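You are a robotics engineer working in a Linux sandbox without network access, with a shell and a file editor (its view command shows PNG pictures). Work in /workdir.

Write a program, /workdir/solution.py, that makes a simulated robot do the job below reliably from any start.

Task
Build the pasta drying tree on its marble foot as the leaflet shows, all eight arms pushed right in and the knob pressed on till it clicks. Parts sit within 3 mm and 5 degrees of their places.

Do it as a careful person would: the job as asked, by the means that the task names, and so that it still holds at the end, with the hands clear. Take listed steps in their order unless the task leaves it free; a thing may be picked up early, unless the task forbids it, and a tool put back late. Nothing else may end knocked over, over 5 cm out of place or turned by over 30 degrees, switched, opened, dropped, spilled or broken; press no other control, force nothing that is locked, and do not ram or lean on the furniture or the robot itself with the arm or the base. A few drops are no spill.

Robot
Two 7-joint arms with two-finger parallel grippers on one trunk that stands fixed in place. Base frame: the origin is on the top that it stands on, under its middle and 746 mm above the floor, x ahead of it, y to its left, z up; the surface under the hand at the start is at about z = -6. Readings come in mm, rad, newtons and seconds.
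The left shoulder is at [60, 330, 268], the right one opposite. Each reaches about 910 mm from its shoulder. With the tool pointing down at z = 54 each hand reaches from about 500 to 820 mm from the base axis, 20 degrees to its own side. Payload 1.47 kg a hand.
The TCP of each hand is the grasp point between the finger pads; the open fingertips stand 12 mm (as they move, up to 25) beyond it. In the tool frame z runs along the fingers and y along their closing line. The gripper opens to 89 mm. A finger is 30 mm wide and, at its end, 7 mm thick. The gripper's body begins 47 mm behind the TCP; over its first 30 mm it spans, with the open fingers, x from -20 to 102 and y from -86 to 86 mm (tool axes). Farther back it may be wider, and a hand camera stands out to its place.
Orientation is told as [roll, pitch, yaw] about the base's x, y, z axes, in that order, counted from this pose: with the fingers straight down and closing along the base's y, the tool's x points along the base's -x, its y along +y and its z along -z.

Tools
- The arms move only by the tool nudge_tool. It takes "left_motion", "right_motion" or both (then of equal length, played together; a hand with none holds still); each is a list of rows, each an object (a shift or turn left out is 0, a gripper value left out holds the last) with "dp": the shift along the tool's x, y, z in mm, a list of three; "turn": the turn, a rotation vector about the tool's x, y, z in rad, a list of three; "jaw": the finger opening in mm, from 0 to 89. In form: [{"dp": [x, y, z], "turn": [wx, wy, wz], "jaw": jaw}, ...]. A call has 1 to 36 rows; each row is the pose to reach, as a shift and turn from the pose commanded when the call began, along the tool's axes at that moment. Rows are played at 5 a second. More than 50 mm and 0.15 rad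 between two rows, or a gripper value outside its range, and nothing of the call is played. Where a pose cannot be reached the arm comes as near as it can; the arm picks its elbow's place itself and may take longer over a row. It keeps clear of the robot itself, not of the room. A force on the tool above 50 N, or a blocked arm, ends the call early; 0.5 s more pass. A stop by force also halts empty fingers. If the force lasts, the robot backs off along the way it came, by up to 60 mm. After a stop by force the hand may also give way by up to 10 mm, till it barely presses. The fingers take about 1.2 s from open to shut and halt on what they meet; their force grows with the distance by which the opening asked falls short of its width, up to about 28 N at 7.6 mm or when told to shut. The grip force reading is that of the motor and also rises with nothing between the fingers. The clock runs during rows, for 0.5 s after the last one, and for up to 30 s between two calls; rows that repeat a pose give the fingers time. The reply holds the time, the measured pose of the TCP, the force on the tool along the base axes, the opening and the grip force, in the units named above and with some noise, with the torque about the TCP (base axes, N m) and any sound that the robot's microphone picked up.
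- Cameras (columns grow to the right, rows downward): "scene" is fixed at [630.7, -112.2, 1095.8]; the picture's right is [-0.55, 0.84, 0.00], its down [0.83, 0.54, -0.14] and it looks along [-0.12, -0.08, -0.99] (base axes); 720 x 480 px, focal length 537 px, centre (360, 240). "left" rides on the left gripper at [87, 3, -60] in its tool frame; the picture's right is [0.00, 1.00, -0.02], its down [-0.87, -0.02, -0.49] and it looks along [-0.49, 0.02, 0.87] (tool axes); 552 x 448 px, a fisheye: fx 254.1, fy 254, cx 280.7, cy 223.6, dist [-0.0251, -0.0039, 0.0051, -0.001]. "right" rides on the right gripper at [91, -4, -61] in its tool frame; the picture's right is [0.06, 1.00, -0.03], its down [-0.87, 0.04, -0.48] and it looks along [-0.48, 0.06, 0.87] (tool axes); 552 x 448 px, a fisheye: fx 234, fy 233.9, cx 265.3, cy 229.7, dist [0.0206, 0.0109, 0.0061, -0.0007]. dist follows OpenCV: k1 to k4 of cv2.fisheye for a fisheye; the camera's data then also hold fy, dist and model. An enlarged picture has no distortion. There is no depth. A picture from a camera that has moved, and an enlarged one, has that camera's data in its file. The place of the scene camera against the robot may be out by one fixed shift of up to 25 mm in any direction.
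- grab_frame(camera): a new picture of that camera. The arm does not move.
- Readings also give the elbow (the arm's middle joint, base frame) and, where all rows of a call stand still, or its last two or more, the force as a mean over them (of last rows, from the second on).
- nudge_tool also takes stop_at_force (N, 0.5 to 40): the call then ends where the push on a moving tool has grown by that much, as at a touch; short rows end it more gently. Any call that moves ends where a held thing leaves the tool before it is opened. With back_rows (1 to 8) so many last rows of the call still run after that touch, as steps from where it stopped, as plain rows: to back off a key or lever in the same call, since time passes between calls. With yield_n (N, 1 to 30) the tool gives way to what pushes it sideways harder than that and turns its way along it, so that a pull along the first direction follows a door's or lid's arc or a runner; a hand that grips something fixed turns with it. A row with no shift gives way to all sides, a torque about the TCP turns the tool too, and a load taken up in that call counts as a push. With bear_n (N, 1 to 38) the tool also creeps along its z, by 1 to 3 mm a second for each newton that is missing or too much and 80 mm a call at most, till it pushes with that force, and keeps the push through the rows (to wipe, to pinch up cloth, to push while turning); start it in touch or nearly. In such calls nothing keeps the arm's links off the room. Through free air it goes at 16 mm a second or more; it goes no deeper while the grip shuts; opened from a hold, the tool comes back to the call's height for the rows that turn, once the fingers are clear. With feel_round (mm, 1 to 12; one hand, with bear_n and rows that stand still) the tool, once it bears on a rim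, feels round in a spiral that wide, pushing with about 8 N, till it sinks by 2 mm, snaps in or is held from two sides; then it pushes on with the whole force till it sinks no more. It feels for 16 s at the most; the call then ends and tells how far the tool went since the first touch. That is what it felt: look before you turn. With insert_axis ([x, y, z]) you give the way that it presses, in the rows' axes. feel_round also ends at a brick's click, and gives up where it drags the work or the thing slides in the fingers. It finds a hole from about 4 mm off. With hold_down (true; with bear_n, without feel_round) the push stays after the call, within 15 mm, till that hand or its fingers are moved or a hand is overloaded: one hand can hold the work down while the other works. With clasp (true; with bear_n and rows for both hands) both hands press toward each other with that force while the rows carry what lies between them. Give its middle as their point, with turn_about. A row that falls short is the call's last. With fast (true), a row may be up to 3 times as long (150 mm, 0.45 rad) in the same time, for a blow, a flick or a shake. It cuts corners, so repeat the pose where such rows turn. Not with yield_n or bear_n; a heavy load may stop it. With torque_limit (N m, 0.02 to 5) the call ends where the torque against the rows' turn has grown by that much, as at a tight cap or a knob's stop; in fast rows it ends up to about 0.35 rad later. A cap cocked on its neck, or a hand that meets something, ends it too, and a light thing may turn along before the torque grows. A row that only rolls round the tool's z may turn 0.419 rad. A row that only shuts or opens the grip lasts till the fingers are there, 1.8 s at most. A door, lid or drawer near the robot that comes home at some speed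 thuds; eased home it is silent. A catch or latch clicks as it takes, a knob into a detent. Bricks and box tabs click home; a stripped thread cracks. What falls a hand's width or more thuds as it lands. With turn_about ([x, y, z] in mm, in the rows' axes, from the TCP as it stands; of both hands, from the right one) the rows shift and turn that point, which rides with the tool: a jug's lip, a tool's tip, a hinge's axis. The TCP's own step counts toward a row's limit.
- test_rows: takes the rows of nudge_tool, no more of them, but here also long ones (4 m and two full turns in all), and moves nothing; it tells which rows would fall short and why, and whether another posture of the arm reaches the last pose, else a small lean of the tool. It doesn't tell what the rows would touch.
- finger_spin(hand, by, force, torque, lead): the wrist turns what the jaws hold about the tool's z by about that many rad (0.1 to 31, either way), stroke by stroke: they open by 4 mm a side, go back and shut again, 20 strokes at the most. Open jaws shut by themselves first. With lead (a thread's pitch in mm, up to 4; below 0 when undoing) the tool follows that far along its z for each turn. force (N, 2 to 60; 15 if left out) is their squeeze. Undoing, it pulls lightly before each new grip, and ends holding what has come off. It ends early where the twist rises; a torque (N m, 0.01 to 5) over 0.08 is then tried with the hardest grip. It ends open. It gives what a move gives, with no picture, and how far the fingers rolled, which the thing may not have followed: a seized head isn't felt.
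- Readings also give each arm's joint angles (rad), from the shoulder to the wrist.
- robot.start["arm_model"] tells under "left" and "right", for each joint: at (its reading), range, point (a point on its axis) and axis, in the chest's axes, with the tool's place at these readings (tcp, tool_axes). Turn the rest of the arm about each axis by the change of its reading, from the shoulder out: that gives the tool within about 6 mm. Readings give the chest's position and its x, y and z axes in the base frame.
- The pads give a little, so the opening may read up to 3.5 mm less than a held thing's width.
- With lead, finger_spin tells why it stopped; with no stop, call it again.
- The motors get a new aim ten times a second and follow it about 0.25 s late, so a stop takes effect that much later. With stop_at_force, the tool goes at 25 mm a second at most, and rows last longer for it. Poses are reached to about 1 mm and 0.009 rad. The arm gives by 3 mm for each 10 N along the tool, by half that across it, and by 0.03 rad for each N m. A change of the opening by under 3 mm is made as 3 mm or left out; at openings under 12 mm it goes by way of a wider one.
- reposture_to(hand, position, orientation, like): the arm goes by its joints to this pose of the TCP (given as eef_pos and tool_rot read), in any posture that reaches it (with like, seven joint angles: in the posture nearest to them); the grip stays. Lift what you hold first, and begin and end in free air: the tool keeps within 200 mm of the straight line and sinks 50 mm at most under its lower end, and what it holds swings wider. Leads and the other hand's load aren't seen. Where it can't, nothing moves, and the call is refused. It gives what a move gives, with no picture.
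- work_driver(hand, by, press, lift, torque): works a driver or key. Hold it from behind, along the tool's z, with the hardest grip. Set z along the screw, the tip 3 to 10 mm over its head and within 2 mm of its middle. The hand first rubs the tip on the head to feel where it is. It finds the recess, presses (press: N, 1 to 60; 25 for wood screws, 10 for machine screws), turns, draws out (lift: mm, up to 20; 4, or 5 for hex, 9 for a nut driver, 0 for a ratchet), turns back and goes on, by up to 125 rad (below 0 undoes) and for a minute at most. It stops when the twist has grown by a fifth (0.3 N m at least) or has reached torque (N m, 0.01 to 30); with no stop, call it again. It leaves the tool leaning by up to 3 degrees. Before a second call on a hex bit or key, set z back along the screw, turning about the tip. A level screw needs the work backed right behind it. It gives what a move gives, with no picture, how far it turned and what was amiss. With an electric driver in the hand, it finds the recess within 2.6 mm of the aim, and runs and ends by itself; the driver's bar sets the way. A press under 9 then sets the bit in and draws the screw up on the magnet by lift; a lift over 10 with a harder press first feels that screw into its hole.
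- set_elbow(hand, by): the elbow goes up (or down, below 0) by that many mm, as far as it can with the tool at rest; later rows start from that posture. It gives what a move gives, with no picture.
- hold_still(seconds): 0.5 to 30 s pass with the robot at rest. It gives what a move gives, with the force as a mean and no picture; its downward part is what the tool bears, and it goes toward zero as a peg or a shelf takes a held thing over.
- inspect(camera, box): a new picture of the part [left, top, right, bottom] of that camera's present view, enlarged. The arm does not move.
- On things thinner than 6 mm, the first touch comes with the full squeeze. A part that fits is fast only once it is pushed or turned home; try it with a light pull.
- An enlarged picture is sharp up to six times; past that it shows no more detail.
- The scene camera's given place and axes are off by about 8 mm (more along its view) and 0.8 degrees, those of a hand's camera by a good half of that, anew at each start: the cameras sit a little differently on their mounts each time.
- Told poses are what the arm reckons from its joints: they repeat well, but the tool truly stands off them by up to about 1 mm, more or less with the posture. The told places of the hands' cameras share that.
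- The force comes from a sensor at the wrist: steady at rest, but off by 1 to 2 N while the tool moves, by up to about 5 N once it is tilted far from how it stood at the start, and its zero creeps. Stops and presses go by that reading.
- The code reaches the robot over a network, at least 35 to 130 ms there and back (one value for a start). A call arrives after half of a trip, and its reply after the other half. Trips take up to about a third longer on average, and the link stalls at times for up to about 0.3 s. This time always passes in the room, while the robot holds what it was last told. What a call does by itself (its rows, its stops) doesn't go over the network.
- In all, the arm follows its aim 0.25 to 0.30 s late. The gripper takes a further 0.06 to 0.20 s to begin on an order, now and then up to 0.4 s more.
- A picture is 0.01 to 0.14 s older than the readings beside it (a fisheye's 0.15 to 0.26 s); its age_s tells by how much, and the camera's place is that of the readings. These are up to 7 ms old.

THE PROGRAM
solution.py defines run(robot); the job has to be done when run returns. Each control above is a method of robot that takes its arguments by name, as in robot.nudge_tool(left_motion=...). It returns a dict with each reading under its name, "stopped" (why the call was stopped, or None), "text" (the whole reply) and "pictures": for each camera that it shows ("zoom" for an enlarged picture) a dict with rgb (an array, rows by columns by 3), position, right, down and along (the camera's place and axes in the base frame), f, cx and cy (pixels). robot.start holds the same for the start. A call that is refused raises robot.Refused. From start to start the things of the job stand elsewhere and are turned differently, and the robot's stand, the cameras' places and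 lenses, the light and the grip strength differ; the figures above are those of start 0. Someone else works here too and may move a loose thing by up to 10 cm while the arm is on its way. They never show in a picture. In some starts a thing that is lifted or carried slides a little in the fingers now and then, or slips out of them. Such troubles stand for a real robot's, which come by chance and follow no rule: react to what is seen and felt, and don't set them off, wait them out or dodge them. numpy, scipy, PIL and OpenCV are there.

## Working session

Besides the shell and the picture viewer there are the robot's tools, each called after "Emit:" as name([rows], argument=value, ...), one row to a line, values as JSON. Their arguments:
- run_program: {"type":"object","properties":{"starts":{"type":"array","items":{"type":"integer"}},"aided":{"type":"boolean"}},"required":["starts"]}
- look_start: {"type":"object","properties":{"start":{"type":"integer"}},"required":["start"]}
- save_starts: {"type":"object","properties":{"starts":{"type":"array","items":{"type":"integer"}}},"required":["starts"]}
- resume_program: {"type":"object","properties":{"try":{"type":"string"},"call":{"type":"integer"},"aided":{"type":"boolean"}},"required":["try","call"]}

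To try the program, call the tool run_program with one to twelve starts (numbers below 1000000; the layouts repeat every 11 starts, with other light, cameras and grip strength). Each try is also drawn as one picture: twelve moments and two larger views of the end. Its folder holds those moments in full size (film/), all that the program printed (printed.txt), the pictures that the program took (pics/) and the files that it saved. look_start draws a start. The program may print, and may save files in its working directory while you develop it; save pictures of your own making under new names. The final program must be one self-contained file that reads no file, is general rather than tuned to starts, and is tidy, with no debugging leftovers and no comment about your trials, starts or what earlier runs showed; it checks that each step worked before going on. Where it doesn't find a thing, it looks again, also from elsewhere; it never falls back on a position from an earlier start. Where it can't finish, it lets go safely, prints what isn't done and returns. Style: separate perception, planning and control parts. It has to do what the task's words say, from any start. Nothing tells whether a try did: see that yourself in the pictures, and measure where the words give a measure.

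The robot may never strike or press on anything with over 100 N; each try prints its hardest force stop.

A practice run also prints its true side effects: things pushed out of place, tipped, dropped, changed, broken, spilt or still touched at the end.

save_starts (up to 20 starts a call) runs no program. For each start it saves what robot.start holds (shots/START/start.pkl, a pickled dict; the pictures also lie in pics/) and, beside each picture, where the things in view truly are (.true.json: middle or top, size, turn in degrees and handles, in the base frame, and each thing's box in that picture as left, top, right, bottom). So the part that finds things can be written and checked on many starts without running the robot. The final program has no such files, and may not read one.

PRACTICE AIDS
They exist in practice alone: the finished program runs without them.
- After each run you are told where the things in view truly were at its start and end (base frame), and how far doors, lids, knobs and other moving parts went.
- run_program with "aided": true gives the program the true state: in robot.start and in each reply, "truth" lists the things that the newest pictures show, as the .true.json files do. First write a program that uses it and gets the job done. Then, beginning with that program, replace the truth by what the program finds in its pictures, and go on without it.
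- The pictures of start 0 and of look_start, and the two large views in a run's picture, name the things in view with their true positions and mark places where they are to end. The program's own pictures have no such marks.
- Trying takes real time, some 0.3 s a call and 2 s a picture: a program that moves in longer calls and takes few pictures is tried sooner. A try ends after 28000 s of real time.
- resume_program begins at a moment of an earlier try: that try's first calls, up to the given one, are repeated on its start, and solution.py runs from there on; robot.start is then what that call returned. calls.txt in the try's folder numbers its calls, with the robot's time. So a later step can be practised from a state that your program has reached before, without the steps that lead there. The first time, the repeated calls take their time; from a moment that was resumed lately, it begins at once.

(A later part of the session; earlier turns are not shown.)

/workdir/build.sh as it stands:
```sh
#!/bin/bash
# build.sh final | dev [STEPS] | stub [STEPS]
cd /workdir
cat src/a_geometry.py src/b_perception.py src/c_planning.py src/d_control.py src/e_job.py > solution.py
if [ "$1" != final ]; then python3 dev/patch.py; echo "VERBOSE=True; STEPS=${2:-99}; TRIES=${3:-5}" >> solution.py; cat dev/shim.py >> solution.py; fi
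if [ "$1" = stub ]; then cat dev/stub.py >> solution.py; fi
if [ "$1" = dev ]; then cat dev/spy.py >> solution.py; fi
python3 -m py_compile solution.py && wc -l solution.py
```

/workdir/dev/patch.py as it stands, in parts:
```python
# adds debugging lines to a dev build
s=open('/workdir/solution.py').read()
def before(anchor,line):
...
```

```bash
cd /workdir && cat fake.sh; (export OMP_NUM_THREADS=1 OPENBLAS_NUM_THREADS=1; nohup ./fake.sh "[1]" > /tmp/fake.txt 2>&1 &) ; cat src/a_geometry.py src/d_control.py
```

```text
#!/bin/bash
export OMP_NUM_THREADS=1 OPENBLAS_NUM_THREADS=1; cd /workdir
(timeout 560 python3 dev/fake.py "$1" 0 1 2 3 4 > /tmp/f1.txt 2>&1 & timeout 560 python3 dev/fake.py "$1" 5 6 7 8 9 10 > /tmp/f2.txt 2>&1; wait)
cat /tmp/f1.txt /tmp/f2.txt | wc -l; cat /tmp/f1.txt /tmp/f2.txt | grep -v "worst ([0-9][0-9],.*\[\]$" | cut -c1-330
"""Builds the pasta drying tree: post, head, four arms along the post's faces, four between, knob.

Lengths are in mm, angles in rad, forces in N. Poses are 4 x 4 matrices in the base frame.
"""
import itertools
from contextlib import contextmanager, suppress
from dataclasses import dataclass, replace
from functools import cached_property, partial

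import cv2
import numpy as np
from scipy.ndimage import map_coordinates
from scipy.optimize import least_squares
from scipy.spatial import ConvexHull, KDTree
from scipy.spatial.transform import Rotation

# ======================================================================================
# The kit, at its nominal size. A part's z runs along its axis.
# ======================================================================================

DEG = np.pi / 180
FOOT_RADIUS, FOOT_HEIGHT, FOOT_HOLE = 84.7, 26.0, 18.4      # origin: middle of the top face
POST_LENGTH, POST_WIDTH = 180.0, 25.8                       # origin: middle
TENON_LENGTH, TENON_WIDTH = 20.0, 17.5
DISC_RADIUS, DISC_TOP = 40.8, 53.0                          # head; origin: middle of its underside
COLLAR_RADIUS, COLLAR_TOP = 18.5, 20.5
NECK_RADIUS, NECK_TOP = 15.0, 66.2
PEG_RADIUS, PEG_TOP = 4.9, 77.6
HOLE_HEIGHT, HOLE_DEPTH, HOLE_RADIUS, HOLE_RISE = 39.1, 23.3, 5.7, 5 * DEG
DOWEL_LENGTH, DOWEL_RADIUS = 160.0, 5.4                     # origin: middle; z away from the head
DOWEL_ROOT, DOWEL_PLAY = -68.4, 2 * DEG                     # where it pivots in its hole, and how far
TIGHT_ROLL = 23 * DEG                                       # it only fits tightly so near to a quarter turn
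KNOB_RADIUS, KNOB_HEIGHT = 13.9, 28.6                       # origin: middle of its underside
REST_HEIGHT = 17.0                                          # of a dowel's axis on a rest
RAIL_LENGTH, RAIL_SPAN = 137.0, 110.0                       # of a rest's two rails, and between them
LONG, ROUND = ("post", "dowel"), ("head", "knob")
# The radii and heights at which each part can touch a table, and the tilts in degrees at which it lies still there.
HULL = {"post": [(POST_WIDTH / 2, -70), (POST_WIDTH / 2, 70)], "dowel": [(DOWEL_RADIUS, -78), (DOWEL_RADIUS, 78)],
        "head": [(COLLAR_RADIUS, 0), (DISC_RADIUS, 27.4), (DISC_RADIUS, 50.1), (3.7, PEG_TOP)],
        "knob": [(11.2, 0), (KNOB_RADIUS, 3.5), (KNOB_RADIUS, 18.6), (12.8, 21.1), (6.1, KNOB_HEIGHT)]}
STILL = {"post": [90], "dowel": [90], "head": [0, 51, 90, 144], "knob": [0, 90, 132, 180]}

FINGERTIP = 24.5                                            # beyond the TCP, with the fingers nearly shut

# ======================================================================================
# Geometry
# ======================================================================================

X, Y, UP = np.eye(3)


def unit(v):
    return v / np.linalg.norm(v, axis=-1, keepdims=True)


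def heading(angle):
    return np.array([np.cos(angle), np.sin(angle), 0.0])


def bearing(v):
    return np.arctan2(v[..., 1], v[..., 0])


def wrap(angle, period=2 * np.pi):
    return (angle + period / 2) % period - period / 2


def pose(place=(0, 0, 0), turn=(0, 0, 0)):
    """The pose with this origin, turned by this rotation vector."""
    out = np.eye(4)
    out[:3, :3] = cv2.Rodrigues(np.array(turn, float))[0]
    out[:3, 3] = place
    return out


def pose_along(place, axis):
    """The pose with this origin and z axis, and its y level."""
    return pose(place, UP * bearing(axis)) @ pose(turn=Y * np.arccos(unit(axis)[2]))


def inverse(T):
    return np.linalg.inv(T)


def origin(T):
    return T[..., :3, 3]


def axis(T, k=2):
    return T[..., :3, k]


def tilt_of(T):
    return np.arccos(np.clip(T[2, 2], -1, 1))


def turn_of(T):
    return Rotation.from_matrix(T[:3, :3]).as_rotvec()


def apply(T, points):
    return np.asarray(points, float) @ T[:3, :3].T + T[:3, 3]


def shifted(T, by):
    return pose(by) @ T


def turned(T, about, angle):
    """T, turned round the upright line through a point."""
    return pose(about, UP * angle) @ pose(-about) @ T


def tool_pose(place, azimuth, lean=0.0, roll=0.0):
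    """Fingers down, the camera toward azimuth; lean tips the wrist to the camera's side."""
    return (pose(place, UP * azimuth) @ pose(turn=X * (np.pi + roll))
            @ pose(turn=-Y * lean))


def backed(T, distance):
    """A tool pose drawn back along its fingers."""
    return T @ pose([0, 0, -distance])


def same_place(part, other):
    """Whether two sightings of long parts are of one."""
    ends = apply(inverse(other) @ part, [-50 * UP, 50 * UP])
    return np.abs(ends[:, 1]).max() < 10 and np.linalg.norm(ends.mean(0)) < 100


def is_tipped(kind, part):
    return kind in ROUND and tilt_of(part) > 25 * DEG


class World:
    """What is known of the table and the parts."""

    def __init__(self):
        self.table = -6.0
        self.scale = 1.0
        self.foot = None
        self.loose = {"post": [], "head": [], "dowel": [], "knob": []}
        self.outline = []           # points of the table on which things have been seen to lie
        self.missed = []            # places where parts have gone missing
        self.upset = False          # whether something has fallen among them
        self.seen_dowels = []       # where dowels have lain, and so the rests stand
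        self.stuck = []             # dowels that have lifted their rest
        self.futile = []            # tool poses that have been tried in vain
        self.stand = None           # the pose in which the foot is to carry the tree
        self.post_stands = False
        self.head = None            # once it is on the post; its x lies along a face of the post
        self.filled = set()

    @contextmanager
    def supposing(self, **changes):
        kept = {name: getattr(self, name) for name in changes}
        vars(self).update(changes)
        try:
            yield
        finally:
            vars(self).update(kept)

    def seat(self, hole, head=None):
        """The pose of a dowel that is home in this hole of the head."""
        head = self.head if head is None else head
        mouth = pose(np.array([DISC_RADIUS, 0, HOLE_HEIGHT]) * self.scale, Y * (np.pi / 2 - HOLE_RISE))
        out = (DOWEL_LENGTH / 2 - HOLE_DEPTH) * self.scale
        return head @ pose(turn=UP * hole * np.pi / 4) @ mouth @ pose(UP * out)

    def on_axis(self, part, height):
        """The point on a part's axis at this nominal height."""
        return apply(part, UP * height * self.scale)

    def middle(self, kind, part):
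        return self.on_axis(part, (HULL[kind][0][1] + HULL[kind][-1][1]) / 2)

    def lowest(self, kind, part):
        tilt = tilt_of(part)
        return part[2, 3] + self.scale * np.dot(HULL[kind], [-np.sin(tilt), np.cos(tilt)]).min()

    def laid(self, kind, part, spot):
        """A part, turned as it is, with its middle over a spot and its lowest point as high as that."""
        return shifted(part, spot - np.r_[self.middle(kind, part)[:2], self.lowest(kind, part)])


class Setback(Exception):
    """A step did not work; it may be tried again."""


# ======================================================================================
# Control
# ======================================================================================

FINGERS_DOWN = np.diag([-1.0, 1.0, -1.0])
HOP = np.array([0.8, 0.8, 0.8, 0.8, 1.2, 1.2, 2.2])     # most that each joint moves in one call


class Rig:
    """The robot's controls. Keeps the last readings and the pose that each hand was last told."""

    def __init__(self, robot):
        self.robot, self.reading = robot, robot.start
        self.offset = {hand: np.zeros(3) for hand in OTHER}     # from where a hand reads to where it is
        self.aim = {hand: self.pose(hand) for hand in OTHER}

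    def call(self, control, **arguments):
        try:
            reply = getattr(self.robot, control)(**arguments)
        except self.robot.Refused as refusal:
            raise Setback(f"{control} was refused: {refusal}") from refusal
        if "left_eef_pos" in reply:
            self.reading = reply
        return reply

    def pose(self, hand):
        out = pose(self.reading[f"{hand}_eef_pos"] + self.offset[hand])
        out[:3, :3] = Rotation.from_euler("xyz", self.reading[f"{hand}_tool_rot"]).as_matrix() @ FINGERS_DOWN
        return out

    def posture(self, hand):
        return np.array(self.reading[f"{hand}_joint angles"], float)

    def postures(self):
        return {hand: self.posture(hand) for hand in OTHER}

    def opening(self, hand):
        return self.reading[f"{hand}_opening"]

    def force(self, hand):
        return np.array(self.reading.get(f"{hand}_mean force", self.reading[f"{hand}_wrist_force"]), float)

    def moment(self, hand):
        return np.array(self.reading[f"{hand}_moment"], float)

    def heard(self, *sounds):
        return any(sound in self.reading["text"].partition("heard")[2] for sound in sounds)

    def row(self, hand, goal):
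        change = inverse(self.aim[hand]) @ goal
        return {"dp": origin(change).tolist(), "turn": turn_of(change).tolist()}

    def move(self, hand, *goals, step=25.0, jaw=None, guard=None, free=True):
        """Takes a hand through the goals in straight lines, by step mm a row, and lets it settle.
        With guard it stops at that force. Tells whether it got there."""
        rows, last = [], self.aim[hand]
        for goal in goals:
            change = inverse(last) @ goal
            shift, turn = origin(change), turn_of(change)
            count = int(max(np.linalg.norm(shift) / step, np.linalg.norm(turn) / min(0.13, step / 60))) + 1
            count = min(count, 34 // len(goals))
            rows += [self.row(hand, last @ pose(shift * k / count, turn * k / count)) for k in range(1, count + 1)]
            last = goal
        rows += [rows[-1]] * 2
        if jaw is not None:
            rows = [dict(row, jaw=float(jaw)) for row in rows]
        guarded = {"stop_at_force": guard} if guard else {}
        stopped = self.call("nudge_tool", **{f"{hand}_motion": rows}, **guarded)["stopped"]
        self.aim[hand] = last
        short = np.linalg.norm(origin(self.pose(hand)) - origin(last))
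        if stopped or (free and short > 1.2):
            self.aim[hand] = self.pose(hand)
        return not stopped and not (free and short > 4)

    def reach(self, hand, *goals, **manner):
        """A move that has to get there."""
        if not self.move(hand, *goals, **manner):
            raise Setback(f"the {hand} hand was held up ({self.reading['stopped']})")

    def move_both(self, shifts, count=3):
        rows = {f"{hand}_motion": [self.row(hand, shifted(self.aim[hand], shift * min(1, k / count)))
                                   for k in range(1, count + 3)] for hand, shift in shifts.items()}
        stopped = self.call("nudge_tool", **rows)["stopped"]
        for hand, shift in shifts.items():
            self.aim[hand] = self.pose(hand) if stopped else shifted(self.aim[hand], shift)
        return not stopped

    def twist(self, hand, about, angle, torque):
        """Turns a hand slowly round the upright line through a point till it meets this torque."""
        rows = [self.row(hand, turned(self.aim[hand], about, angle * k / 36)) for k in range(1, 37)]
        self.call("nudge_tool", **{f"{hand}_motion": rows}, torque_limit=torque)
        self.aim[hand] = self.pose(hand)

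    def grip(self, hand, jaw):
        self.call("nudge_tool", **{f"{hand}_motion": [{"jaw": float(jaw)}] * 3})
        return self.opening(hand)

    def travel(self, hand, arm, postures, share=1.0):
        """Takes an arm through the postures along straight lines in joint space. Where the robot won't
        go by its joints, the hops get shorter and are at last made by the tool."""
        for goal in postures:
            start = self.posture(hand)
            hops = int(np.abs((goal - start) / (share * HOP)).max()) + 1
            for posture in np.linspace(start, goal, hops + 1)[1:]:
                tool = arm.tool(posture[None])[0]
                angles = Rotation.from_matrix(tool[:3, :3] @ FINGERS_DOWN).as_euler("xyz")
                try:
                    stopped = self.call("reposture_to", hand=hand, position=origin(tool).tolist(),
                                        orientation=angles.tolist(), like=posture.tolist())["stopped"]
                except Setback:
                    if share == 1:
                        self.travel(hand, arm, [posture], 0.25)
                    else:
                        self.reach(hand, shifted(tool, self.offset[hand]))
                    continue
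                self.aim[hand] = self.pose(hand) if stopped else shifted(tool, self.offset[hand])
                if stopped:
                    raise Setback(f"the {hand} arm was stopped ({stopped})")

    def picture(self, hand, box=None):
        if box is None:
            return self.call("grab_frame", camera=hand)["pictures"][hand]
        return self.call("inspect", camera=hand, box=box)["pictures"]["zoom"]
```

```bash
cd /workdir && cat src/b_perception.py
```

```text
# ======================================================================================
# Perception: the parts' known shapes are fitted to the edges in the hand cameras' pictures
# ======================================================================================

SQUARE = np.array([(1, 1), (-1, 1), (-1, -1), (1, -1)], float)
EASED_SQUARE = np.array([(1, .9), (.9, 1), (-.9, 1), (-1, .9), (-1, -.9), (-.9, -1), (.9, -1), (1, -.9)])
# How far a part may be from where it is expected: mm along, and degrees round, the x, y and z axes.
LYING, RESTING, ANYWHERE = (8, 8, 0.8, 0.3, 0.3, 5), (6, 6, 5, 3, 3, 4), (9, 9, 12, 2, 2, 9)
STANDING = (4, 4, 1, 1.5, 1.5, 5)
CHECKED, HELD, SLID = (2, 0.9, 1, 0.25, 0.6, 0.4), (3, 0.8, 3, 1, 3, 1), (8, 1, 8, 2, 12, 2)
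MOUNT_ERRORS = np.array([[4.0], [0.4 * DEG], [0.6]])        # usual: a camera's shift and turn, a hand's offset
FAIR = {"foot": 0.45, "post": 0.5, "head": 0.36, "dowel": 0.55, "knob": 0.5}    # share of edges that has to match
HAIR = 0.2                  # by which an outline may seem wider or narrower than it is


class Solid:
    """A convex body: a cross-section (round, unless given) scaled by a profile of radii and heights.
    Besides its outline, the rims with the listed numbers show as edges."""

    def __init__(self, profile, frame=np.eye(4), section=None, rims=()):
        radii, heights = np.array([(0, profile[0][1]), *profile, (0, profile[-1][1])], float).T
        if section is None:
            sides = 4 * int(2.4 * np.sqrt(radii.max()))
            section = [heading(2 * np.pi * k / sides)[:2] * (1 + 3.3 / sides ** 2) for k in range(sides)]
        section = np.pad(section, [(0, 0), (0, 1)])
        self.rings = apply(frame, radii[:, None, None] * section + heights[:, None, None] * UP)
        around = np.roll(self.rings, -1, 1) - self.rings
        self.normals = unit(np.cross(around[:-1] + around[1:], np.diff(self.rings, axis=0)))
        self.offsets = (self.normals * self.rings[:-1]).sum(-1)
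        self.rims = np.isin(np.arange(len(profile)), rims)[:, None]

    def edges(self, eye):
        """Segments that show as edges from the eye, directed so that the body is on their left."""
        front = self.normals @ eye > self.offsets
        before = np.roll(front, 1, 1)
        level = np.stack([self.rings, np.roll(self.rings, -1, 1)], 2)[1:-1]
        rising = np.stack([self.rings[:-1], self.rings[1:]], 2)
        return np.vstack([level[front[1:] & (~front[:-1] | self.rims)], level[front[:-1] & ~front[1:], ::-1],
                          rising[before & ~front], rising[front & ~before, ::-1]])

    def hides(self, eye, points):
        normals = self.normals.reshape(-1, 3)
        slope = unit(eye - points) @ normals.T + 1e-12
        crossing = (self.offsets.ravel() - 0.3 - points @ normals.T) / slope
        return np.where(slope < 0, crossing, 0).max(1) < np.where(slope > 0, crossing, np.inf).min(1)


class Shape:
    """A part as convex bodies, the rims of holes in them, and bodies that only screen it."""

    def __init__(self, kind, world):
        size = np.diag([world.scale] * 3 + [1])
        self.kind, self.screens, holes = kind, [], []
        dowel = [(4, -DOWEL_LENGTH / 2), (DOWEL_RADIUS, 2 - DOWEL_LENGTH / 2),
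                 (DOWEL_RADIUS, DOWEL_LENGTH / 2 - 2), (4, DOWEL_LENGTH / 2)]
        if kind == "foot":
            self.solids = [Solid([(FOOT_RADIUS, 1.5 - FOOT_HEIGHT), (FOOT_RADIUS, -3), (FOOT_RADIUS - 4, 0)], size)]
            holes = [apply(size, np.pad(SQUARE * FOOT_HOLE / 2, [(0, 0), (0, 1)]))]
        elif kind == "post":
            end, shoulder, side = POST_LENGTH / 2, POST_LENGTH / 2 - TENON_LENGTH, POST_WIDTH / 2
            self.solids = [Solid([(side - 1, -shoulder), (side, 1 - shoulder), (side, shoulder - 1),
                                  (side - 1, shoulder)], size, EASED_SQUARE),
                           Solid([(TENON_WIDTH / 2, -end), (TENON_WIDTH / 2, end)], size, SQUARE, rims=[0, 1])]
        elif kind == "head":
            self.solids = [Solid([(COLLAR_RADIUS, 0), (COLLAR_RADIUS, 24)], size),
                           Solid([(COLLAR_RADIUS, COLLAR_TOP), *HULL["head"][1:3], (30.6, 52.5)], size, rims=[2]),
                           Solid([(NECK_RADIUS, 50), (NECK_RADIUS, NECK_TOP)], size, rims=[1]),
                           Solid([(PEG_RADIUS, 60), (PEG_RADIUS, PEG_TOP - 1.4), (3.7, PEG_TOP)], size, rims=[2])]
            across, up = HOLE_RADIUS * np.array([heading(k * np.pi / 10)[:2] for k in range(20)]).T
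            rim = np.column_stack([np.sqrt(DISC_RADIUS ** 2 - across ** 2), across, HOLE_HEIGHT + up])
            holes = [apply(pose(turn=UP * hole * np.pi / 4) @ size, rim) for hole in {*range(8)} - world.filled]
            for hole in world.filled:
                seat = world.seat(hole, np.eye(4)) @ size
                self.solids.append(Solid([(DOWEL_RADIUS, -70), (DOWEL_RADIUS, -35)], seat))
                self.screens.append(Solid(dowel, seat))
        elif kind == "dowel":
            self.solids = [Solid(dowel, size)]
        else:
            self.solids = [Solid(HULL["knob"], size, rims=[1])]
        self.holes = [np.stack([rim, np.roll(rim, 1, 0)], 1) for rim in holes]

    def strokes(self, part, view, count):
        """Short pieces, in the part's frame, of the edges that it would show in this pose."""
        eye = apply(inverse(part), origin(view.camera))
        segments = np.vstack([solid.edges(eye) for solid in self.solids] + self.holes)
        lengths = np.linalg.norm(np.diff(unit(segments - eye), axis=1)[:, 0], axis=1) + 0.5 / np.linalg.norm(eye)
        places = np.interp((np.arange(1500) + 0.5) / 1500 * lengths.sum(), np.r_[0, np.cumsum(lengths)],
                           np.arange(len(segments) + 1))
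        starts, ends = segments[places.astype(int)].transpose(1, 0, 2)
        points = starts + (places % 1)[:, None] * (ends - starts)
        strokes = np.stack([points, points + 0.3 * unit(ends - starts)], 1)
        strokes = strokes[view.shows(apply(part, points))]
        strokes = strokes[::max(1, len(strokes) // (2 * count))]
        for solid in self.solids + self.screens:
            strokes = strokes[~solid.hides(eye, strokes[:, 0])]
        return strokes[np.linspace(0, len(strokes) - 1, min(count, len(strokes))).astype(int)]


def may_be(kind, rgb):
    """Whether colours could be those of a part, in light or shade."""
    red, green, blue = np.log(rgb + 6.0).T
    fits = {"foot": np.abs(red - blue) < 0.6, "knob": green - red > -0.2, "head": red - blue > -0.3}
    return (rgb.max(1) < 28) | fits.get(kind, red - blue > 0.2)


def sample(image, pixels):
    """An image's values at pixels given as (column, row)."""
    planes = [map_coordinates(plane, np.moveaxis(pixels, -1, 0)[::-1], order=1, mode="nearest")
              for plane in np.moveaxis(np.atleast_3d(image), 2, 0)]
    return np.stack(planes, -1) if image.ndim == 3 else planes[0]


class Edges:
    """The sharp edges in a picture, each with a direction across it and the colour behind it."""

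    def __init__(self, rgb):
        image = cv2.GaussianBlur(rgb.astype(np.float32), (0, 0), 1.0)
        light = image.mean(2)
        vivid = 2.5 * image - 1.5 * light[..., None]
        slope = cv2.Sobel(vivid, -1, 1, 0) + 1j * cv2.Sobel(vivid, -1, 0, 1)
        slope = np.sqrt((slope ** 2).mean(2)) / 8
        strength = np.abs(slope)
        contrast = strength / np.sqrt(light + 10)
        faintness = max(0.05, 2.5 * np.median(contrast)) / (contrast + 1e-6)
        rows, columns = np.nonzero(faintness < 1)
        pixels, peak = np.column_stack([columns, rows]).astype(float), strength[rows, columns]
        across = np.column_stack([slope.real[rows, columns], slope.imag[rows, columns]]) / peak[:, None]
        wide_a, near_a, near_b, wide_b = (sample(strength, pixels + k * across) for k in (-3.5, -1, 1, 3.5))
        crest = (peak > near_a) & (peak >= near_b) & (peak > 0.8 * (wide_a + wide_b))
        shift = (near_a - near_b)[crest] / (near_a + near_b - 2 * peak)[crest] / 2
        self.pixels = np.tile(pixels[crest] + shift[:, None] * across[crest], (2, 1))
        self.across = np.vstack([across[crest], -across[crest]])
        self.doubt = np.tile(0.95 * faintness[rows, columns][crest], 2)
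        self.colours = sample(image, self.pixels - 3 * self.across)
        self.trees = {}

    def nearest(self, kind, strokes, slack):
        """For strokes in the picture: how well an edge of such a part matches each, from 1 down to
        0 at slack pixels or half a radian off, and that edge's pixel."""
        if (kind, slack) not in self.trees:
            keys = np.column_stack([self.pixels / slack, 2 * self.across, self.doubt])
            self.trees[kind, slack] = KDTree(np.vstack([keys[may_be(kind, self.colours)], np.full(5, -1e3)]))
        tree, starts = self.trees[kind, slack], strokes[..., 0, :]
        gaps, found = tree.query(np.concatenate([starts / slack, 2 * outward(strokes), 0 * starts[..., :1]], -1),
                                 distance_upper_bound=1)
        return 1 - np.minimum(gaps, 1) ** 2, tree.data[found % tree.n, :2] * slack


def outward(strokes):
    return unit(strokes[..., 1, :] - strokes[..., 0, :])[..., ::-1] * [-1, 1]


class View:
    """A picture, its lens, the pose of its camera, and the poses and openings of the hands."""

    def __init__(self, picture, camera, hands=()):
        self.picture, self.camera, self.hands = picture, camera, hands
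        self.focal = np.array([picture["f"], picture.get("fy", picture["f"])], float)
        self.centre = np.array([picture["cx"], picture["cy"]], float)
        self.size = np.array(picture["rgb"].shape[1::-1])
        self.screens = []
        for tool, jaw in hands:
            self.screens += [Solid([(1, -60), (1, FINGERTIP + 1 - ((jaw - 15) / 21) ** 2)],
                                   tool @ pose(Y * side * (jaw / 2 + 7)), SQUARE * [16.5, 8]) for side in (-1, 1)]
            self.screens.append(Solid([(1, -140), (1, -45)], tool, SQUARE * [20, 53 + 0.37 * jaw]))

    @cached_property
    def edges(self):
        return Edges(self.picture["rgb"])

    def within(self, frame):
        """The same view, told in another frame."""
        back = inverse(frame)
        return View(self.picture, back @ self.camera, [(back @ tool, jaw) for tool, jaw in self.hands])

    def project(self, points, camera=None):
        seen = apply(inverse(self.camera if camera is None else camera), points)
        if self.picture.get("model") != "fisheye":
            return seen[..., :2] / np.maximum(seen[..., 2:], 1e-3) * self.focal + self.centre
        off = np.linalg.norm(seen[..., :2], axis=-1, keepdims=True) + 1e-9
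        angle = np.arctan2(off, seen[..., 2:])
        bent = angle * np.polyval([*self.picture["dist"][::-1], 1], np.minimum(angle, 1.4) ** 2)
        return seen[..., :2] * bent / off * self.focal + self.centre

    def shows(self, points):
        pixels = self.project(points)
        shown = np.all((pixels > 4) & (pixels < self.size - 5), -1)
        for screen in self.screens:
            shown &= ~screen.hides(origin(self.camera), points)
        return shown

    def pixels_per_mm(self, point):
        steps = self.project(point + self.camera[:3, :2].T) - self.project(point)
        return np.sqrt(abs(np.linalg.det(steps)))


def nudged(part, changes):
    """A pose after changes, each a shift and a turn about its origin."""
    out = np.broadcast_to(part, changes.shape[:-1] + (4, 4)).copy()
    out[..., :3, :3] = Rotation.from_rotvec(changes[..., 3:]).as_matrix() @ part[:3, :3]
    out[..., :3, 3] += changes[..., :3]
    return out


def likeness(shape, views, parts, slack, count):
    """How well a shape matches the edges in some views, in each of some poses that are much like the first."""
    marks = [np.zeros((len(parts), 1))]
    for view in views:
        strokes = shape.strokes(parts[0], view, count)
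        placed = strokes.reshape(-1, 3) @ parts[:, :3, :3].transpose(0, 2, 1) + origin(parts)[:, None]
        drawn = view.project(placed).reshape(len(parts), -1, 2, 2)
        marks.append(view.edges.nearest(shape.kind, drawn, max(2.0, slack * view.pixels_per_mm(origin(parts[0]))))[0])
    return np.hstack(marks).mean(1)


class Fit:
    """The pose, near a guess, in which a shape best matches the edges in some views."""

    def __init__(self, shape, guess, views, spread):
        self.shape, self.guess, self.views = shape, guess, views
        self.spread = np.array(spread) * np.repeat([1, DEG], 3)
        self.marks = partial(likeness, shape, views)
        self.zooms = [view.pixels_per_mm(origin(guess)) for view in views]
        part = max((self.polish(start) for start in self.search()), key=self.match)
        slide = max(self.slides(), key=lambda slide: self.marks((part @ slide)[None], 1.0, 250)[0])
        self.guess = guess @ slide
        self.part = max([self.polish(part @ slide), part], key=self.match)
        self.mark = self.match(self.part)

    def change(self, part):
        return np.r_[origin(part) - origin(self.guess), turn_of(part @ inverse(self.guess))]

    def match(self, part):
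        return self.marks(part[None], 0.5, 250)[0]

    def search(self):
        """A few likely poses, from a cloud of them that draws together where the edges match."""
        random = np.random.default_rng(0)
        changes = np.vstack([np.zeros(6), random.normal(size=(1500, 6)) * self.spread])
        for slack in (5.0, 3.0, 1.8):
            marks = self.marks(nudged(self.guess, changes), slack, 48) - 0.002 * ((changes / self.spread) ** 2).sum(1)
            stride = np.minimum(slack / 2.5 / np.repeat([1, 50], 3), self.spread / 2)
            leaders = []
            for _ in range(12):
                leaders.append(changes[marks.argmax()])
                marks[np.abs((changes - leaders[-1]) / np.repeat([slack, slack / 50], 3)).max(1) < 0.8] = -np.inf
            changes = np.vstack([leaders, np.repeat(leaders, 60, 0) + random.normal(size=(720, 6)) * stride])
        return nudged(self.guess, changes[:3])

    def slides(self):
        """Steps of the motion that changes the outline least."""
        if self.shape.kind in LONG:
            return [pose(UP * shift) for shift in np.arange(-24, 25, 1.5)]
        period = {"foot": np.pi / 2, "head": np.pi / 4, "knob": 0}[self.shape.kind]
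        return [pose(turn=UP * angle) for angle in np.unique(np.linspace(-period / 2, period / 2, 25))]

    def polish(self, part):
        """Least squares on the nearest edges. The outline may be a hair wider or narrower than the shape's."""
        def misses(change, pairs):
            moved = nudged(self.guess, change[:6] * self.spread)
            return np.concatenate([change] + [
                (((view.project(apply(moved, points)) - pixels) * across).sum(1) + HAIR * zoom * change[6]) * weights
                for view, zoom, points, pixels, across, weights in pairs])

        change = np.r_[self.change(part) / self.spread, 0]
        for slack in (1.8, 1.8, 1.0, 1.0, 0.5):
            pairs = []
            for view, zoom in zip(self.views, self.zooms):
                strokes = self.shape.strokes(part, view, 250)
                drawn = view.project(apply(part, strokes))
                marks, pixels = view.edges.nearest(self.shape.kind, drawn, max(2.0, slack * zoom))
                pairs.append((view, zoom, strokes[:, 0], pixels, outward(drawn), marks / np.hypot(0.7, 0.25 * zoom)))
            change = least_squares(misses, change, args=[pairs], method="lm", max_nfev=8).x
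            part = nudged(self.guess, change[:6] * self.spread)
        return part


def tint(view, weights):
    return np.log(view.picture["rgb"] + np.float32(10)) @ np.float32(weights)


def ring(radius, count=12):
    return radius * np.array([heading(2 * np.pi * k / count)[:2] for k in range(count)])


def row(half_length, y):
    return np.linspace([-half_length, y], [half_length, y], 9)


@dataclass
class Look:
    """How a loose part stands out from above."""
    level: float            # height over the table at which it shows
    weights: tuple          # of log red, green and blue
    on: np.ndarray          # points on it
    off: list               # groups of points off it
    least: float            # contrast that is worth a closer look

    def contrast(self, tint_at):
        on = tint_at(self.on)
        return 0.8 * np.min(on, 0) + 0.2 * np.mean(on, 0) - np.max([np.mean(tint_at(off), 0) for off in self.off], 0)


LOOKS = {
    "foot": Look(FOOT_HEIGHT, (0, 0.5, 0.5), np.vstack([ring(25), ring(48), ring(68)]), [ring(2), ring(108)], -0.25),
    "post": Look(18, (1.2, 0, -1), np.vstack([row(66, -6), row(66, 6)]), [row(60, -30), row(60, 30)], 0.25),
    "head": Look(42, (1, -1, 0), np.vstack([ring(16), ring(29)]), [ring(68)[:6], ring(68)[6:]], 0.06),
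    "dowel": Look(REST_HEIGHT, (1.4, 0.3, -1), row(70, 0), [row(72, -13), row(72, 13), row(98, 0)[::8]], 0.22),
    "knob": Look(18, (-0.7, 1, -0.3), ring(5), [ring(32)[:6], ring(32)[6:]], 0.2)}


class Sight:
    """Finds parts in the pictures of the hand cameras."""

    def __init__(self, world, pictures, tools):
        self.world = world
        self.lenses = {hand: pictures[hand] for hand in tools}
        self.mounts = {}
        for hand, tool in tools.items():
            axes = np.column_stack([pictures[hand][key] for key in ("right", "down", "along")])
            self.mounts[hand] = inverse(tool) @ pose(pictures[hand]["position"], Rotation.from_matrix(axes).as_rotvec())

    def view(self, hand, hands, picture):
        return View(picture, hands[hand][0] @ self.mounts[hand], hands.values())

    def box(self, hand, tool, points):
        """The part of a hand camera's picture that shows the points."""
        view = View(self.lenses[hand], tool @ self.mounts[hand])
        pixels = view.project(points)
        low = np.clip(pixels.min(0), 0, view.size - 40)
        return [int(edge) for edge in (*low, *np.clip(pixels.max(0), low + 40, view.size))]

    def bounds(self, kind, part, margin, held=False):
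        """Points round a part, or round its leading end if it is held."""
        radius, low, high = {"foot": (FOOT_RADIUS, 0, 0), "socket": (FOOT_HOLE, 0, 0),
                             "post": (POST_WIDTH / 2, -90, -35 if held else 90), "head": (DISC_RADIUS, 35, 55),
                             "dowel": (DOWEL_RADIUS, -80, -10 if held else 80),
                             "knob": (KNOB_RADIUS, 0, KNOB_HEIGHT)}[kind]
        s, flat = self.world.scale, kind in ("foot", "socket", "head")
        if kind == "head" and is_tipped(kind, part):
            low, high, flat = 0, PEG_TOP, False
        return apply(part, [heading(k * np.pi / 4) * (radius * s + margin) + UP * (z * s + side * margin * (not flat))
                            for k in range(8) for side, z in ((-1, low), (1, high))])

    def spot(self, kind, view, most):
        """Rough poses in which loose parts of a kind may lie, the likeliest first."""
        look, cell, border = LOOKS[kind], 2.5, 46
        grid = np.stack(np.meshgrid(np.arange(-290, 1000, cell), np.arange(-720, 740, cell),
                                    self.world.table + look.level, indexing="ij"), -1)[:, :, 0]
        plan = cv2.remap(tint(view, look.weights), np.float32(view.project(grid)), None, cv2.INTER_LINEAR)
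        plan, grid = cv2.GaussianBlur(plan, (0, 0), 0.8), grid[border:-border, border:-border]

        def tint_at(angle, points):
            corners = np.rint(points @ pose(turn=UP * angle)[:2, :2].T / cell).astype(int) + border
            return [plan[i:i + grid.shape[0], j:j + grid.shape[1]] for i, j in corners]

        angles = np.arange(0, 180 if kind in LONG else 1, 3) * DEG
        marks = np.array([look.contrast(partial(tint_at, angle)) for angle in angles])
        angles, marks, found = angles[marks.argmax(0)], marks.max(0), []
        height = {"foot": FOOT_HEIGHT, "post": POST_WIDTH / 2, "dowel": REST_HEIGHT - 3}.get(kind, 0)
        while len(found) < most and marks.max() > look.least:
            peak = np.unravel_index(marks.argmax(), marks.shape)
            place = grid[peak] + UP * (height * self.world.scale - look.level)
            if view.shows(grid[peak][None])[0]:
                found.append(pose_along(place, heading(angles[peak])) if kind in LONG else pose(place))
            near = np.abs(apply(pose(turn=-UP * angles[peak]), grid - place))[..., :2]
            marks[np.all(near < 2 * np.abs(look.on).max(0) + 13, -1)] = -np.inf
        return found

    def fit(self, kind, guess, views, spread):
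        """A part's pose, or None if nothing near the guess looks like it."""
        fit = Fit(Shape(kind, self.world), guess, views, spread)
        return fit.part if fit.mark > FAIR[kind] else None

    def fit_loose(self, kind, guess, views):
        """The same for a part that lies on the table or on a rest, or as it has fallen."""
        world, shape = self.world, Shape(kind, self.world)
        fit = Fit(shape, guess, views, {"foot": (12, 12, 20, 1, 1, 9), "dowel": RESTING}.get(kind, LYING))
        if kind in (HULL if world.upset else ROUND) and fit.mark < FAIR[kind] + 0.2:
            others = [Fit(shape, other, views, RESTING) for other in self.tumbles(shape, guess, views)]
            fit = max([fit] + [other for other in others if other.mark > max(fit.mark, 0.5) + 0.05],
                      key=lambda fit: fit.mark)
        part = fit.part
        if fit.mark < FAIR[kind] or not self.stands_out(kind, part, views[-1]):
            return None
        if kind in LONG:
            return pose_along(origin(part) + UP * max(0, world.table - world.lowest(kind, part)), axis(part))
        return part if tilt_of(part) > 8 * DEG else pose(origin(part), UP * bearing(axis(part, 0)))

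    def tumbles(self, shape, guess, views):
        """The likeliest poses of a part that has fallen on the table or the foot, and shows where the guess does."""
        world, kind, eye = self.world, shape.kind, origin(views[-1].camera)
        middle = world.middle(kind, guess)
        turns = (itertools.product(range(-8, 9, 4), range(66, 115, 8)) if kind in LONG else
                 [(yaw, tilt) for tilt in STILL[kind] for yaw in range(0, 360, 12 if tilt % 180 else 360)])
        by_foot = world.foot is not None and np.linalg.norm(middle - origin(world.foot)) < FOOT_RADIUS + 30
        shifts = np.pad(list(itertools.product((0, 3, -3, 6, -6, 9, -9, 13, -13), repeat=2)), [(0, 0), (0, 4)])
        found = []
        for (yaw, tilt), floor in itertools.product(turns, {0, by_foot * FOOT_HEIGHT * world.scale}):
            part = pose(turn=UP * (bearing(axis(guess)) + yaw * DEG)) @ pose(turn=Y * tilt * DEG)
            part = world.laid(kind, part, np.r_[middle[:2], world.table + floor])
            nearer = (world.middle(kind, part) - middle)[2] / (eye - middle)[2]
            parts = nudged(shifted(part, nearer * (eye - middle) * [1, 1, 0]), shifts)
            marks = likeness(shape, views, parts, 3.0, 60)
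            found.append((marks.max(), parts[marks.argmax()]))
        return [part for _, part in sorted(found, key=lambda pair: -pair[0])[:4]]

    def stands_out(self, kind, part, view):
        """Whether a part's colour is found where it seems to lie, and not around it."""
        look = LOOKS[kind]
        place = self.world.middle(kind, part) + 3 * UP if kind in ROUND else origin(part)
        plan, image = pose(place, UP * bearing(axis(part))), tint(view, look.weights)
        on, *off = (np.median(sample(image, view.project(apply(plan, np.pad(points, [(0, 0), (0, 1)])))))
                    for points in (look.on, *look.off))
        return on - max(off) > look.least

    def hunt_foot(self, view):
        """The foot's pose if it is within a hand's width of where it was."""
        for shift in sorted(itertools.product(range(-110, 111, 22), repeat=2), key=np.linalg.norm)[:89]:
            foot = self.fit("foot", shifted(self.world.foot, [*shift, 0]), [view], LYING)
            if foot is not None:
                return foot
        return None

    def crooked_arms(self, view):
        """The holes whose dowels stand askew to the others."""
        seats = [self.world.seat(hole) for hole in range(8)]
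        dowels = [self.fit("dowel", seat, [view], (3, 3, 2, 1.5, 1.5, 3)) for seat in seats]
        skews = {hole: wrap(bearing(axis(dowel)) - bearing(axis(seats[hole])))
                 for hole, dowel in enumerate(dowels) if dowel is not None}
        return {hole for hole, skew in skews.items() if abs(skew - np.median([*skews.values()])) > DOWEL_PLAY / 2}

    def rest_stayed(self, dowel, before, lifted, after):
        """Whether the wood beside a dowel looks the same after the dowel has been lifted."""
        cells = [(x, side * y, 0) for x in range(-80, 81, 2) for y in range(16, 70, 2) for side in (1, -1)]
        points = apply(pose([*origin(dowel)[:2], self.world.table + 12], UP * bearing(axis(dowel))), cells)
        for view, part in ((before, dowel), (after, lifted)):
            screen = Solid([(2 * DOWEL_RADIUS, -90), (2 * DOWEL_RADIUS, 90)], part)
            points = points[view.shows(points) & ~screen.hides(origin(view.camera), points)]
        tints = [sample(cv2.GaussianBlur(tint(view, (1, 0, -1)), (0, 0), 7), view.project(points))
                 for view in (before, after)]
        return np.std(tints[0]) < 0.05 or np.corrcoef(tints)[0, 1] > 0.5

    def calibrate(self, looks):
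        """From looks at the foot, each a hand and its view: where the foot is, the kit's size and how the
        cameras sit on the hands. Gives how far each hand stands from where it reads, or None."""
        world, hands = self.world, list(self.mounts)
        fits = [(hand, Fit(Shape("foot", world), world.foot, [view], ANYWHERE)) for hand, view in looks]
        fits = [(hands.index(hand), fit.views[0].camera, fit.part) for hand, fit in fits if fit.mark > FAIR["foot"]]

        def misses(guess):
            foot, growth = world.foot @ pose(guess[:3], UP * guess[3]), 1 + guess[4]
            errors = guess[5:].reshape(2, 3, 3)
            out = [errors.ravel()]
            for hand, camera, part in fits:
                shift, turn, offset = errors[hand] * MOUNT_ERRORS
                seen = inverse(camera) @ part
                seen[:3, 3] *= growth
                miss = inverse(foot) @ shifted(camera @ pose(shift, turn) @ seen, offset)
                out += [origin(miss) / (0.2 + np.linalg.norm(origin(seen)) / 700),
                        axis(miss)[:2] / (0.4 * DEG), [wrap(bearing(axis(miss, 0)), np.pi / 2) / (0.5 * DEG)]]
            return np.concatenate(out)

        solved = least_squares(misses, np.zeros(23), loss="soft_l1", x_scale="jac")
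        agree = [fit[0] for fit, miss in zip(fits, solved.fun[18:].reshape(-1, 6)) if np.abs(miss[:3]).max() < 4]
        if min(agree.count(0), agree.count(1)) < 3:
            return None
        world.foot = world.foot @ pose(solved.x[:3], UP * solved.x[3])
        world.scale *= 1 + solved.x[4]
        world.table = world.on_axis(world.foot, -FOOT_HEIGHT)[2]
        errors = dict(zip(hands, solved.x[5:].reshape(2, 3, 3) * MOUNT_ERRORS))
        for hand in hands:
            self.mounts[hand] = self.mounts[hand] @ pose(*errors[hand][:2])
        return {hand: errors[hand][2] for hand in hands}
```

```bash
cd /workdir && awk 'length>120' solution.py; python3 - <<'E'
import ast,re,collections
s=open('solution.py').read(); t=ast.parse(s)
names=collections.Counter(re.findall(r'[A-Za-z_]\w*',re.sub(r'#.*|"""[\s\S]*?"""','',s)))
for n in ast.walk(t):
    if isinstance(n,(ast.FunctionDef,ast.ClassDef)) and names[n.name]<2: print('unused def',n.name)
    if isinstance(n,ast.Name) and isinstance(n.ctx,ast.Store) and names[n.id]<2: print('unused name',n.id,n.lineno)
    if isinstance(n,ast.Attribute) and isinstance(n.ctx,ast.Store) and names[n.attr]<2: print('unused attr',n.attr)
    if isinstance(n,ast.FunctionDef):
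        st={x.id for x in ast.walk(n) if isinstance(x,ast.Name) and isinstance(x.ctx,ast.Store)}|{a.arg for a in n.args.args}
        ld={x.id for x in ast.walk(n) if isinstance(x,ast.Name) and isinstance(x.ctx,ast.Load)}
        for v in st-ld-{'_','self'}: print('unused local',n.name,v)
E
sleep 420; cat /tmp/fake.txt; cat /tmp/f1.txt /tmp/f2.txt | cut -c1-200
```

```text
unused def run
11
L 1 seed 1 s0.97 hops 134 legs 6 worst (14, 'unhook') turns [-45, 150, 15, -30, -105, -75] t 83 ['put [ 539. -359.]x1', 'arm 1:pin l 124/124 d95 -42 -15x1', 'arm 1:rolls -30 36x1', 'arm 7:rolls -36 30x1', 'arm 8:roll 11x1']
L 2 seed 1 s1.05 hops 123 legs 4 worst (31, 'press_dowel') turns [45, 45, 105, 90] t 51 ['put [ 491. -324.]x1', 'arm 4:rolls -36 36x1', 'arm 7:roll 11x1', 'arm 8:roll 20x1', 'arm 8:rolls -54 6x1', 'arm 8:roll 20x1']
L 3 seed 1 s0.96 hops 149 legs 5 worst (10, 'begin') turns [30, 15, 30, 45, 90] t 88 ['put [341. 266.]x1']
L 4 seed 1 s1.06 hops 144 legs 4 worst (16, 'park') turns [15, 45, -30, -90, -90] t 54 ['arm 4:rolls -24 36x1', 'arm 8:rolls -36 24x1']
L 7 seed 1 s1.03 hops 103 legs 5 worst (27, 'feed') turns [-45, -45] t 25 ['arm 2:rolls -36 36x1', 'arm 8:roll -20x1', 'arm 8:rolls -18 54x1', 'arm 8:roll -20x1']
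L 8 seed 1 s0.95 hops 115 legs 3 worst (12, 'park') turns [-60, -45, -90] t 56 ['put [412. 227.]x1']
L 9 seed 1 s1.04 hops 120 legs 5 worst (15, 'unhook') turns [-30, -90, 30, 105] t 29 ['put [ 523. -266.]x1', 'arm 1:pin l 125/137 d100 12 -31x1', 'arm 1:rolls -24 36x1']
L 10 seed 1 s0.95 hops 119 legs 4 worst (15, 'feed') turns [-45, -45, -180] t 42 ['arm 1:pin l 119/119 d87 0 -15x1', 'arm 1:roll -11x1', 'arm 1:rolls -24 48x1', 'arm 1:roll -11x1']
L 0 seed 1 s1.05 hops 126 legs 5 worst (14, 'grasp') turns [15, -60, 15, -75] t 20 []
L 1 seed 1 s0.97 hops 134 legs 6 worst (14, 'unhook') turns [-45, 150, 15, -30, -105, -75] t 83 ['put [ 539. -359.]x1', 'arm 1:pin l 124/124 d95 -42 -15x1', 'arm 1:rolls -30 36x1', 'arm 7:rolls -36 30
L 2 seed 1 s1.05 hops 123 legs 4 worst (31, 'press_dowel') turns [45, 45, 105, 90] t 51 ['put [ 491. -324.]x1', 'arm 4:rolls -36 36x1', 'arm 7:roll 11x1', 'arm 8:roll 20x1', 'arm 8:rolls -54 6x1', 'ar
L 3 seed 1 s0.96 hops 149 legs 5 worst (10, 'begin') turns [30, 15, 30, 45, 90] t 88 ['put [341. 266.]x1']
L 4 seed 1 s1.06 hops 144 legs 4 worst (16, 'park') turns [15, 45, -30, -90, -90] t 54 ['arm 4:rolls -24 36x1', 'arm 8:rolls -36 24x1']
L 5 seed 1 s1.03 hops 103 legs 3 worst (18, 'press_dowel') turns [60, 45] t 15 []
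L 6 seed 1 s1.00 hops 110 legs 4 worst (19, 'begin') turns [-15, -45] t 18 []
L 7 seed 1 s1.03 hops 103 legs 5 worst (27, 'feed') turns [-45, -45] t 25 ['arm 2:rolls -36 36x1', 'arm 8:roll -20x1', 'arm 8:rolls -18 54x1', 'arm 8:roll -20x1']
L 8 seed 1 s0.95 hops 115 legs 3 worst (12, 'park') turns [-60, -45, -90] t 56 ['put [412. 227.]x1']
L 9 seed 1 s1.04 hops 120 legs 5 worst (15, 'unhook') turns [-30, -90, 30, 105] t 29 ['put [ 523. -266.]x1', 'arm 1:pin l 125/137 d100 12 -31x1', 'arm 1:rolls -24 36x1']
L 10 seed 1 s0.95 hops 119 legs 4 worst (15, 'feed') turns [-45, -45, -180] t 42 ['arm 1:pin l 119/119 d87 0 -15x1', 'arm 1:roll -11x1', 'arm 1:rolls -24 48x1', 'arm 1:roll -11x1']
```

```bash
cd /workdir && ./build.sh final && md5sum solution.py && tail -5 solution.py
```

```text
2406 solution.py
4162a43c6653ff9d667e1c2ec0471a48  solution.py
        steps.pop(0)
    if steps:
        print("Not done:", ", ".join(name for name, _ in steps))
        job.attempt(job.draw_back)
    job.attempt(job.leave)
```

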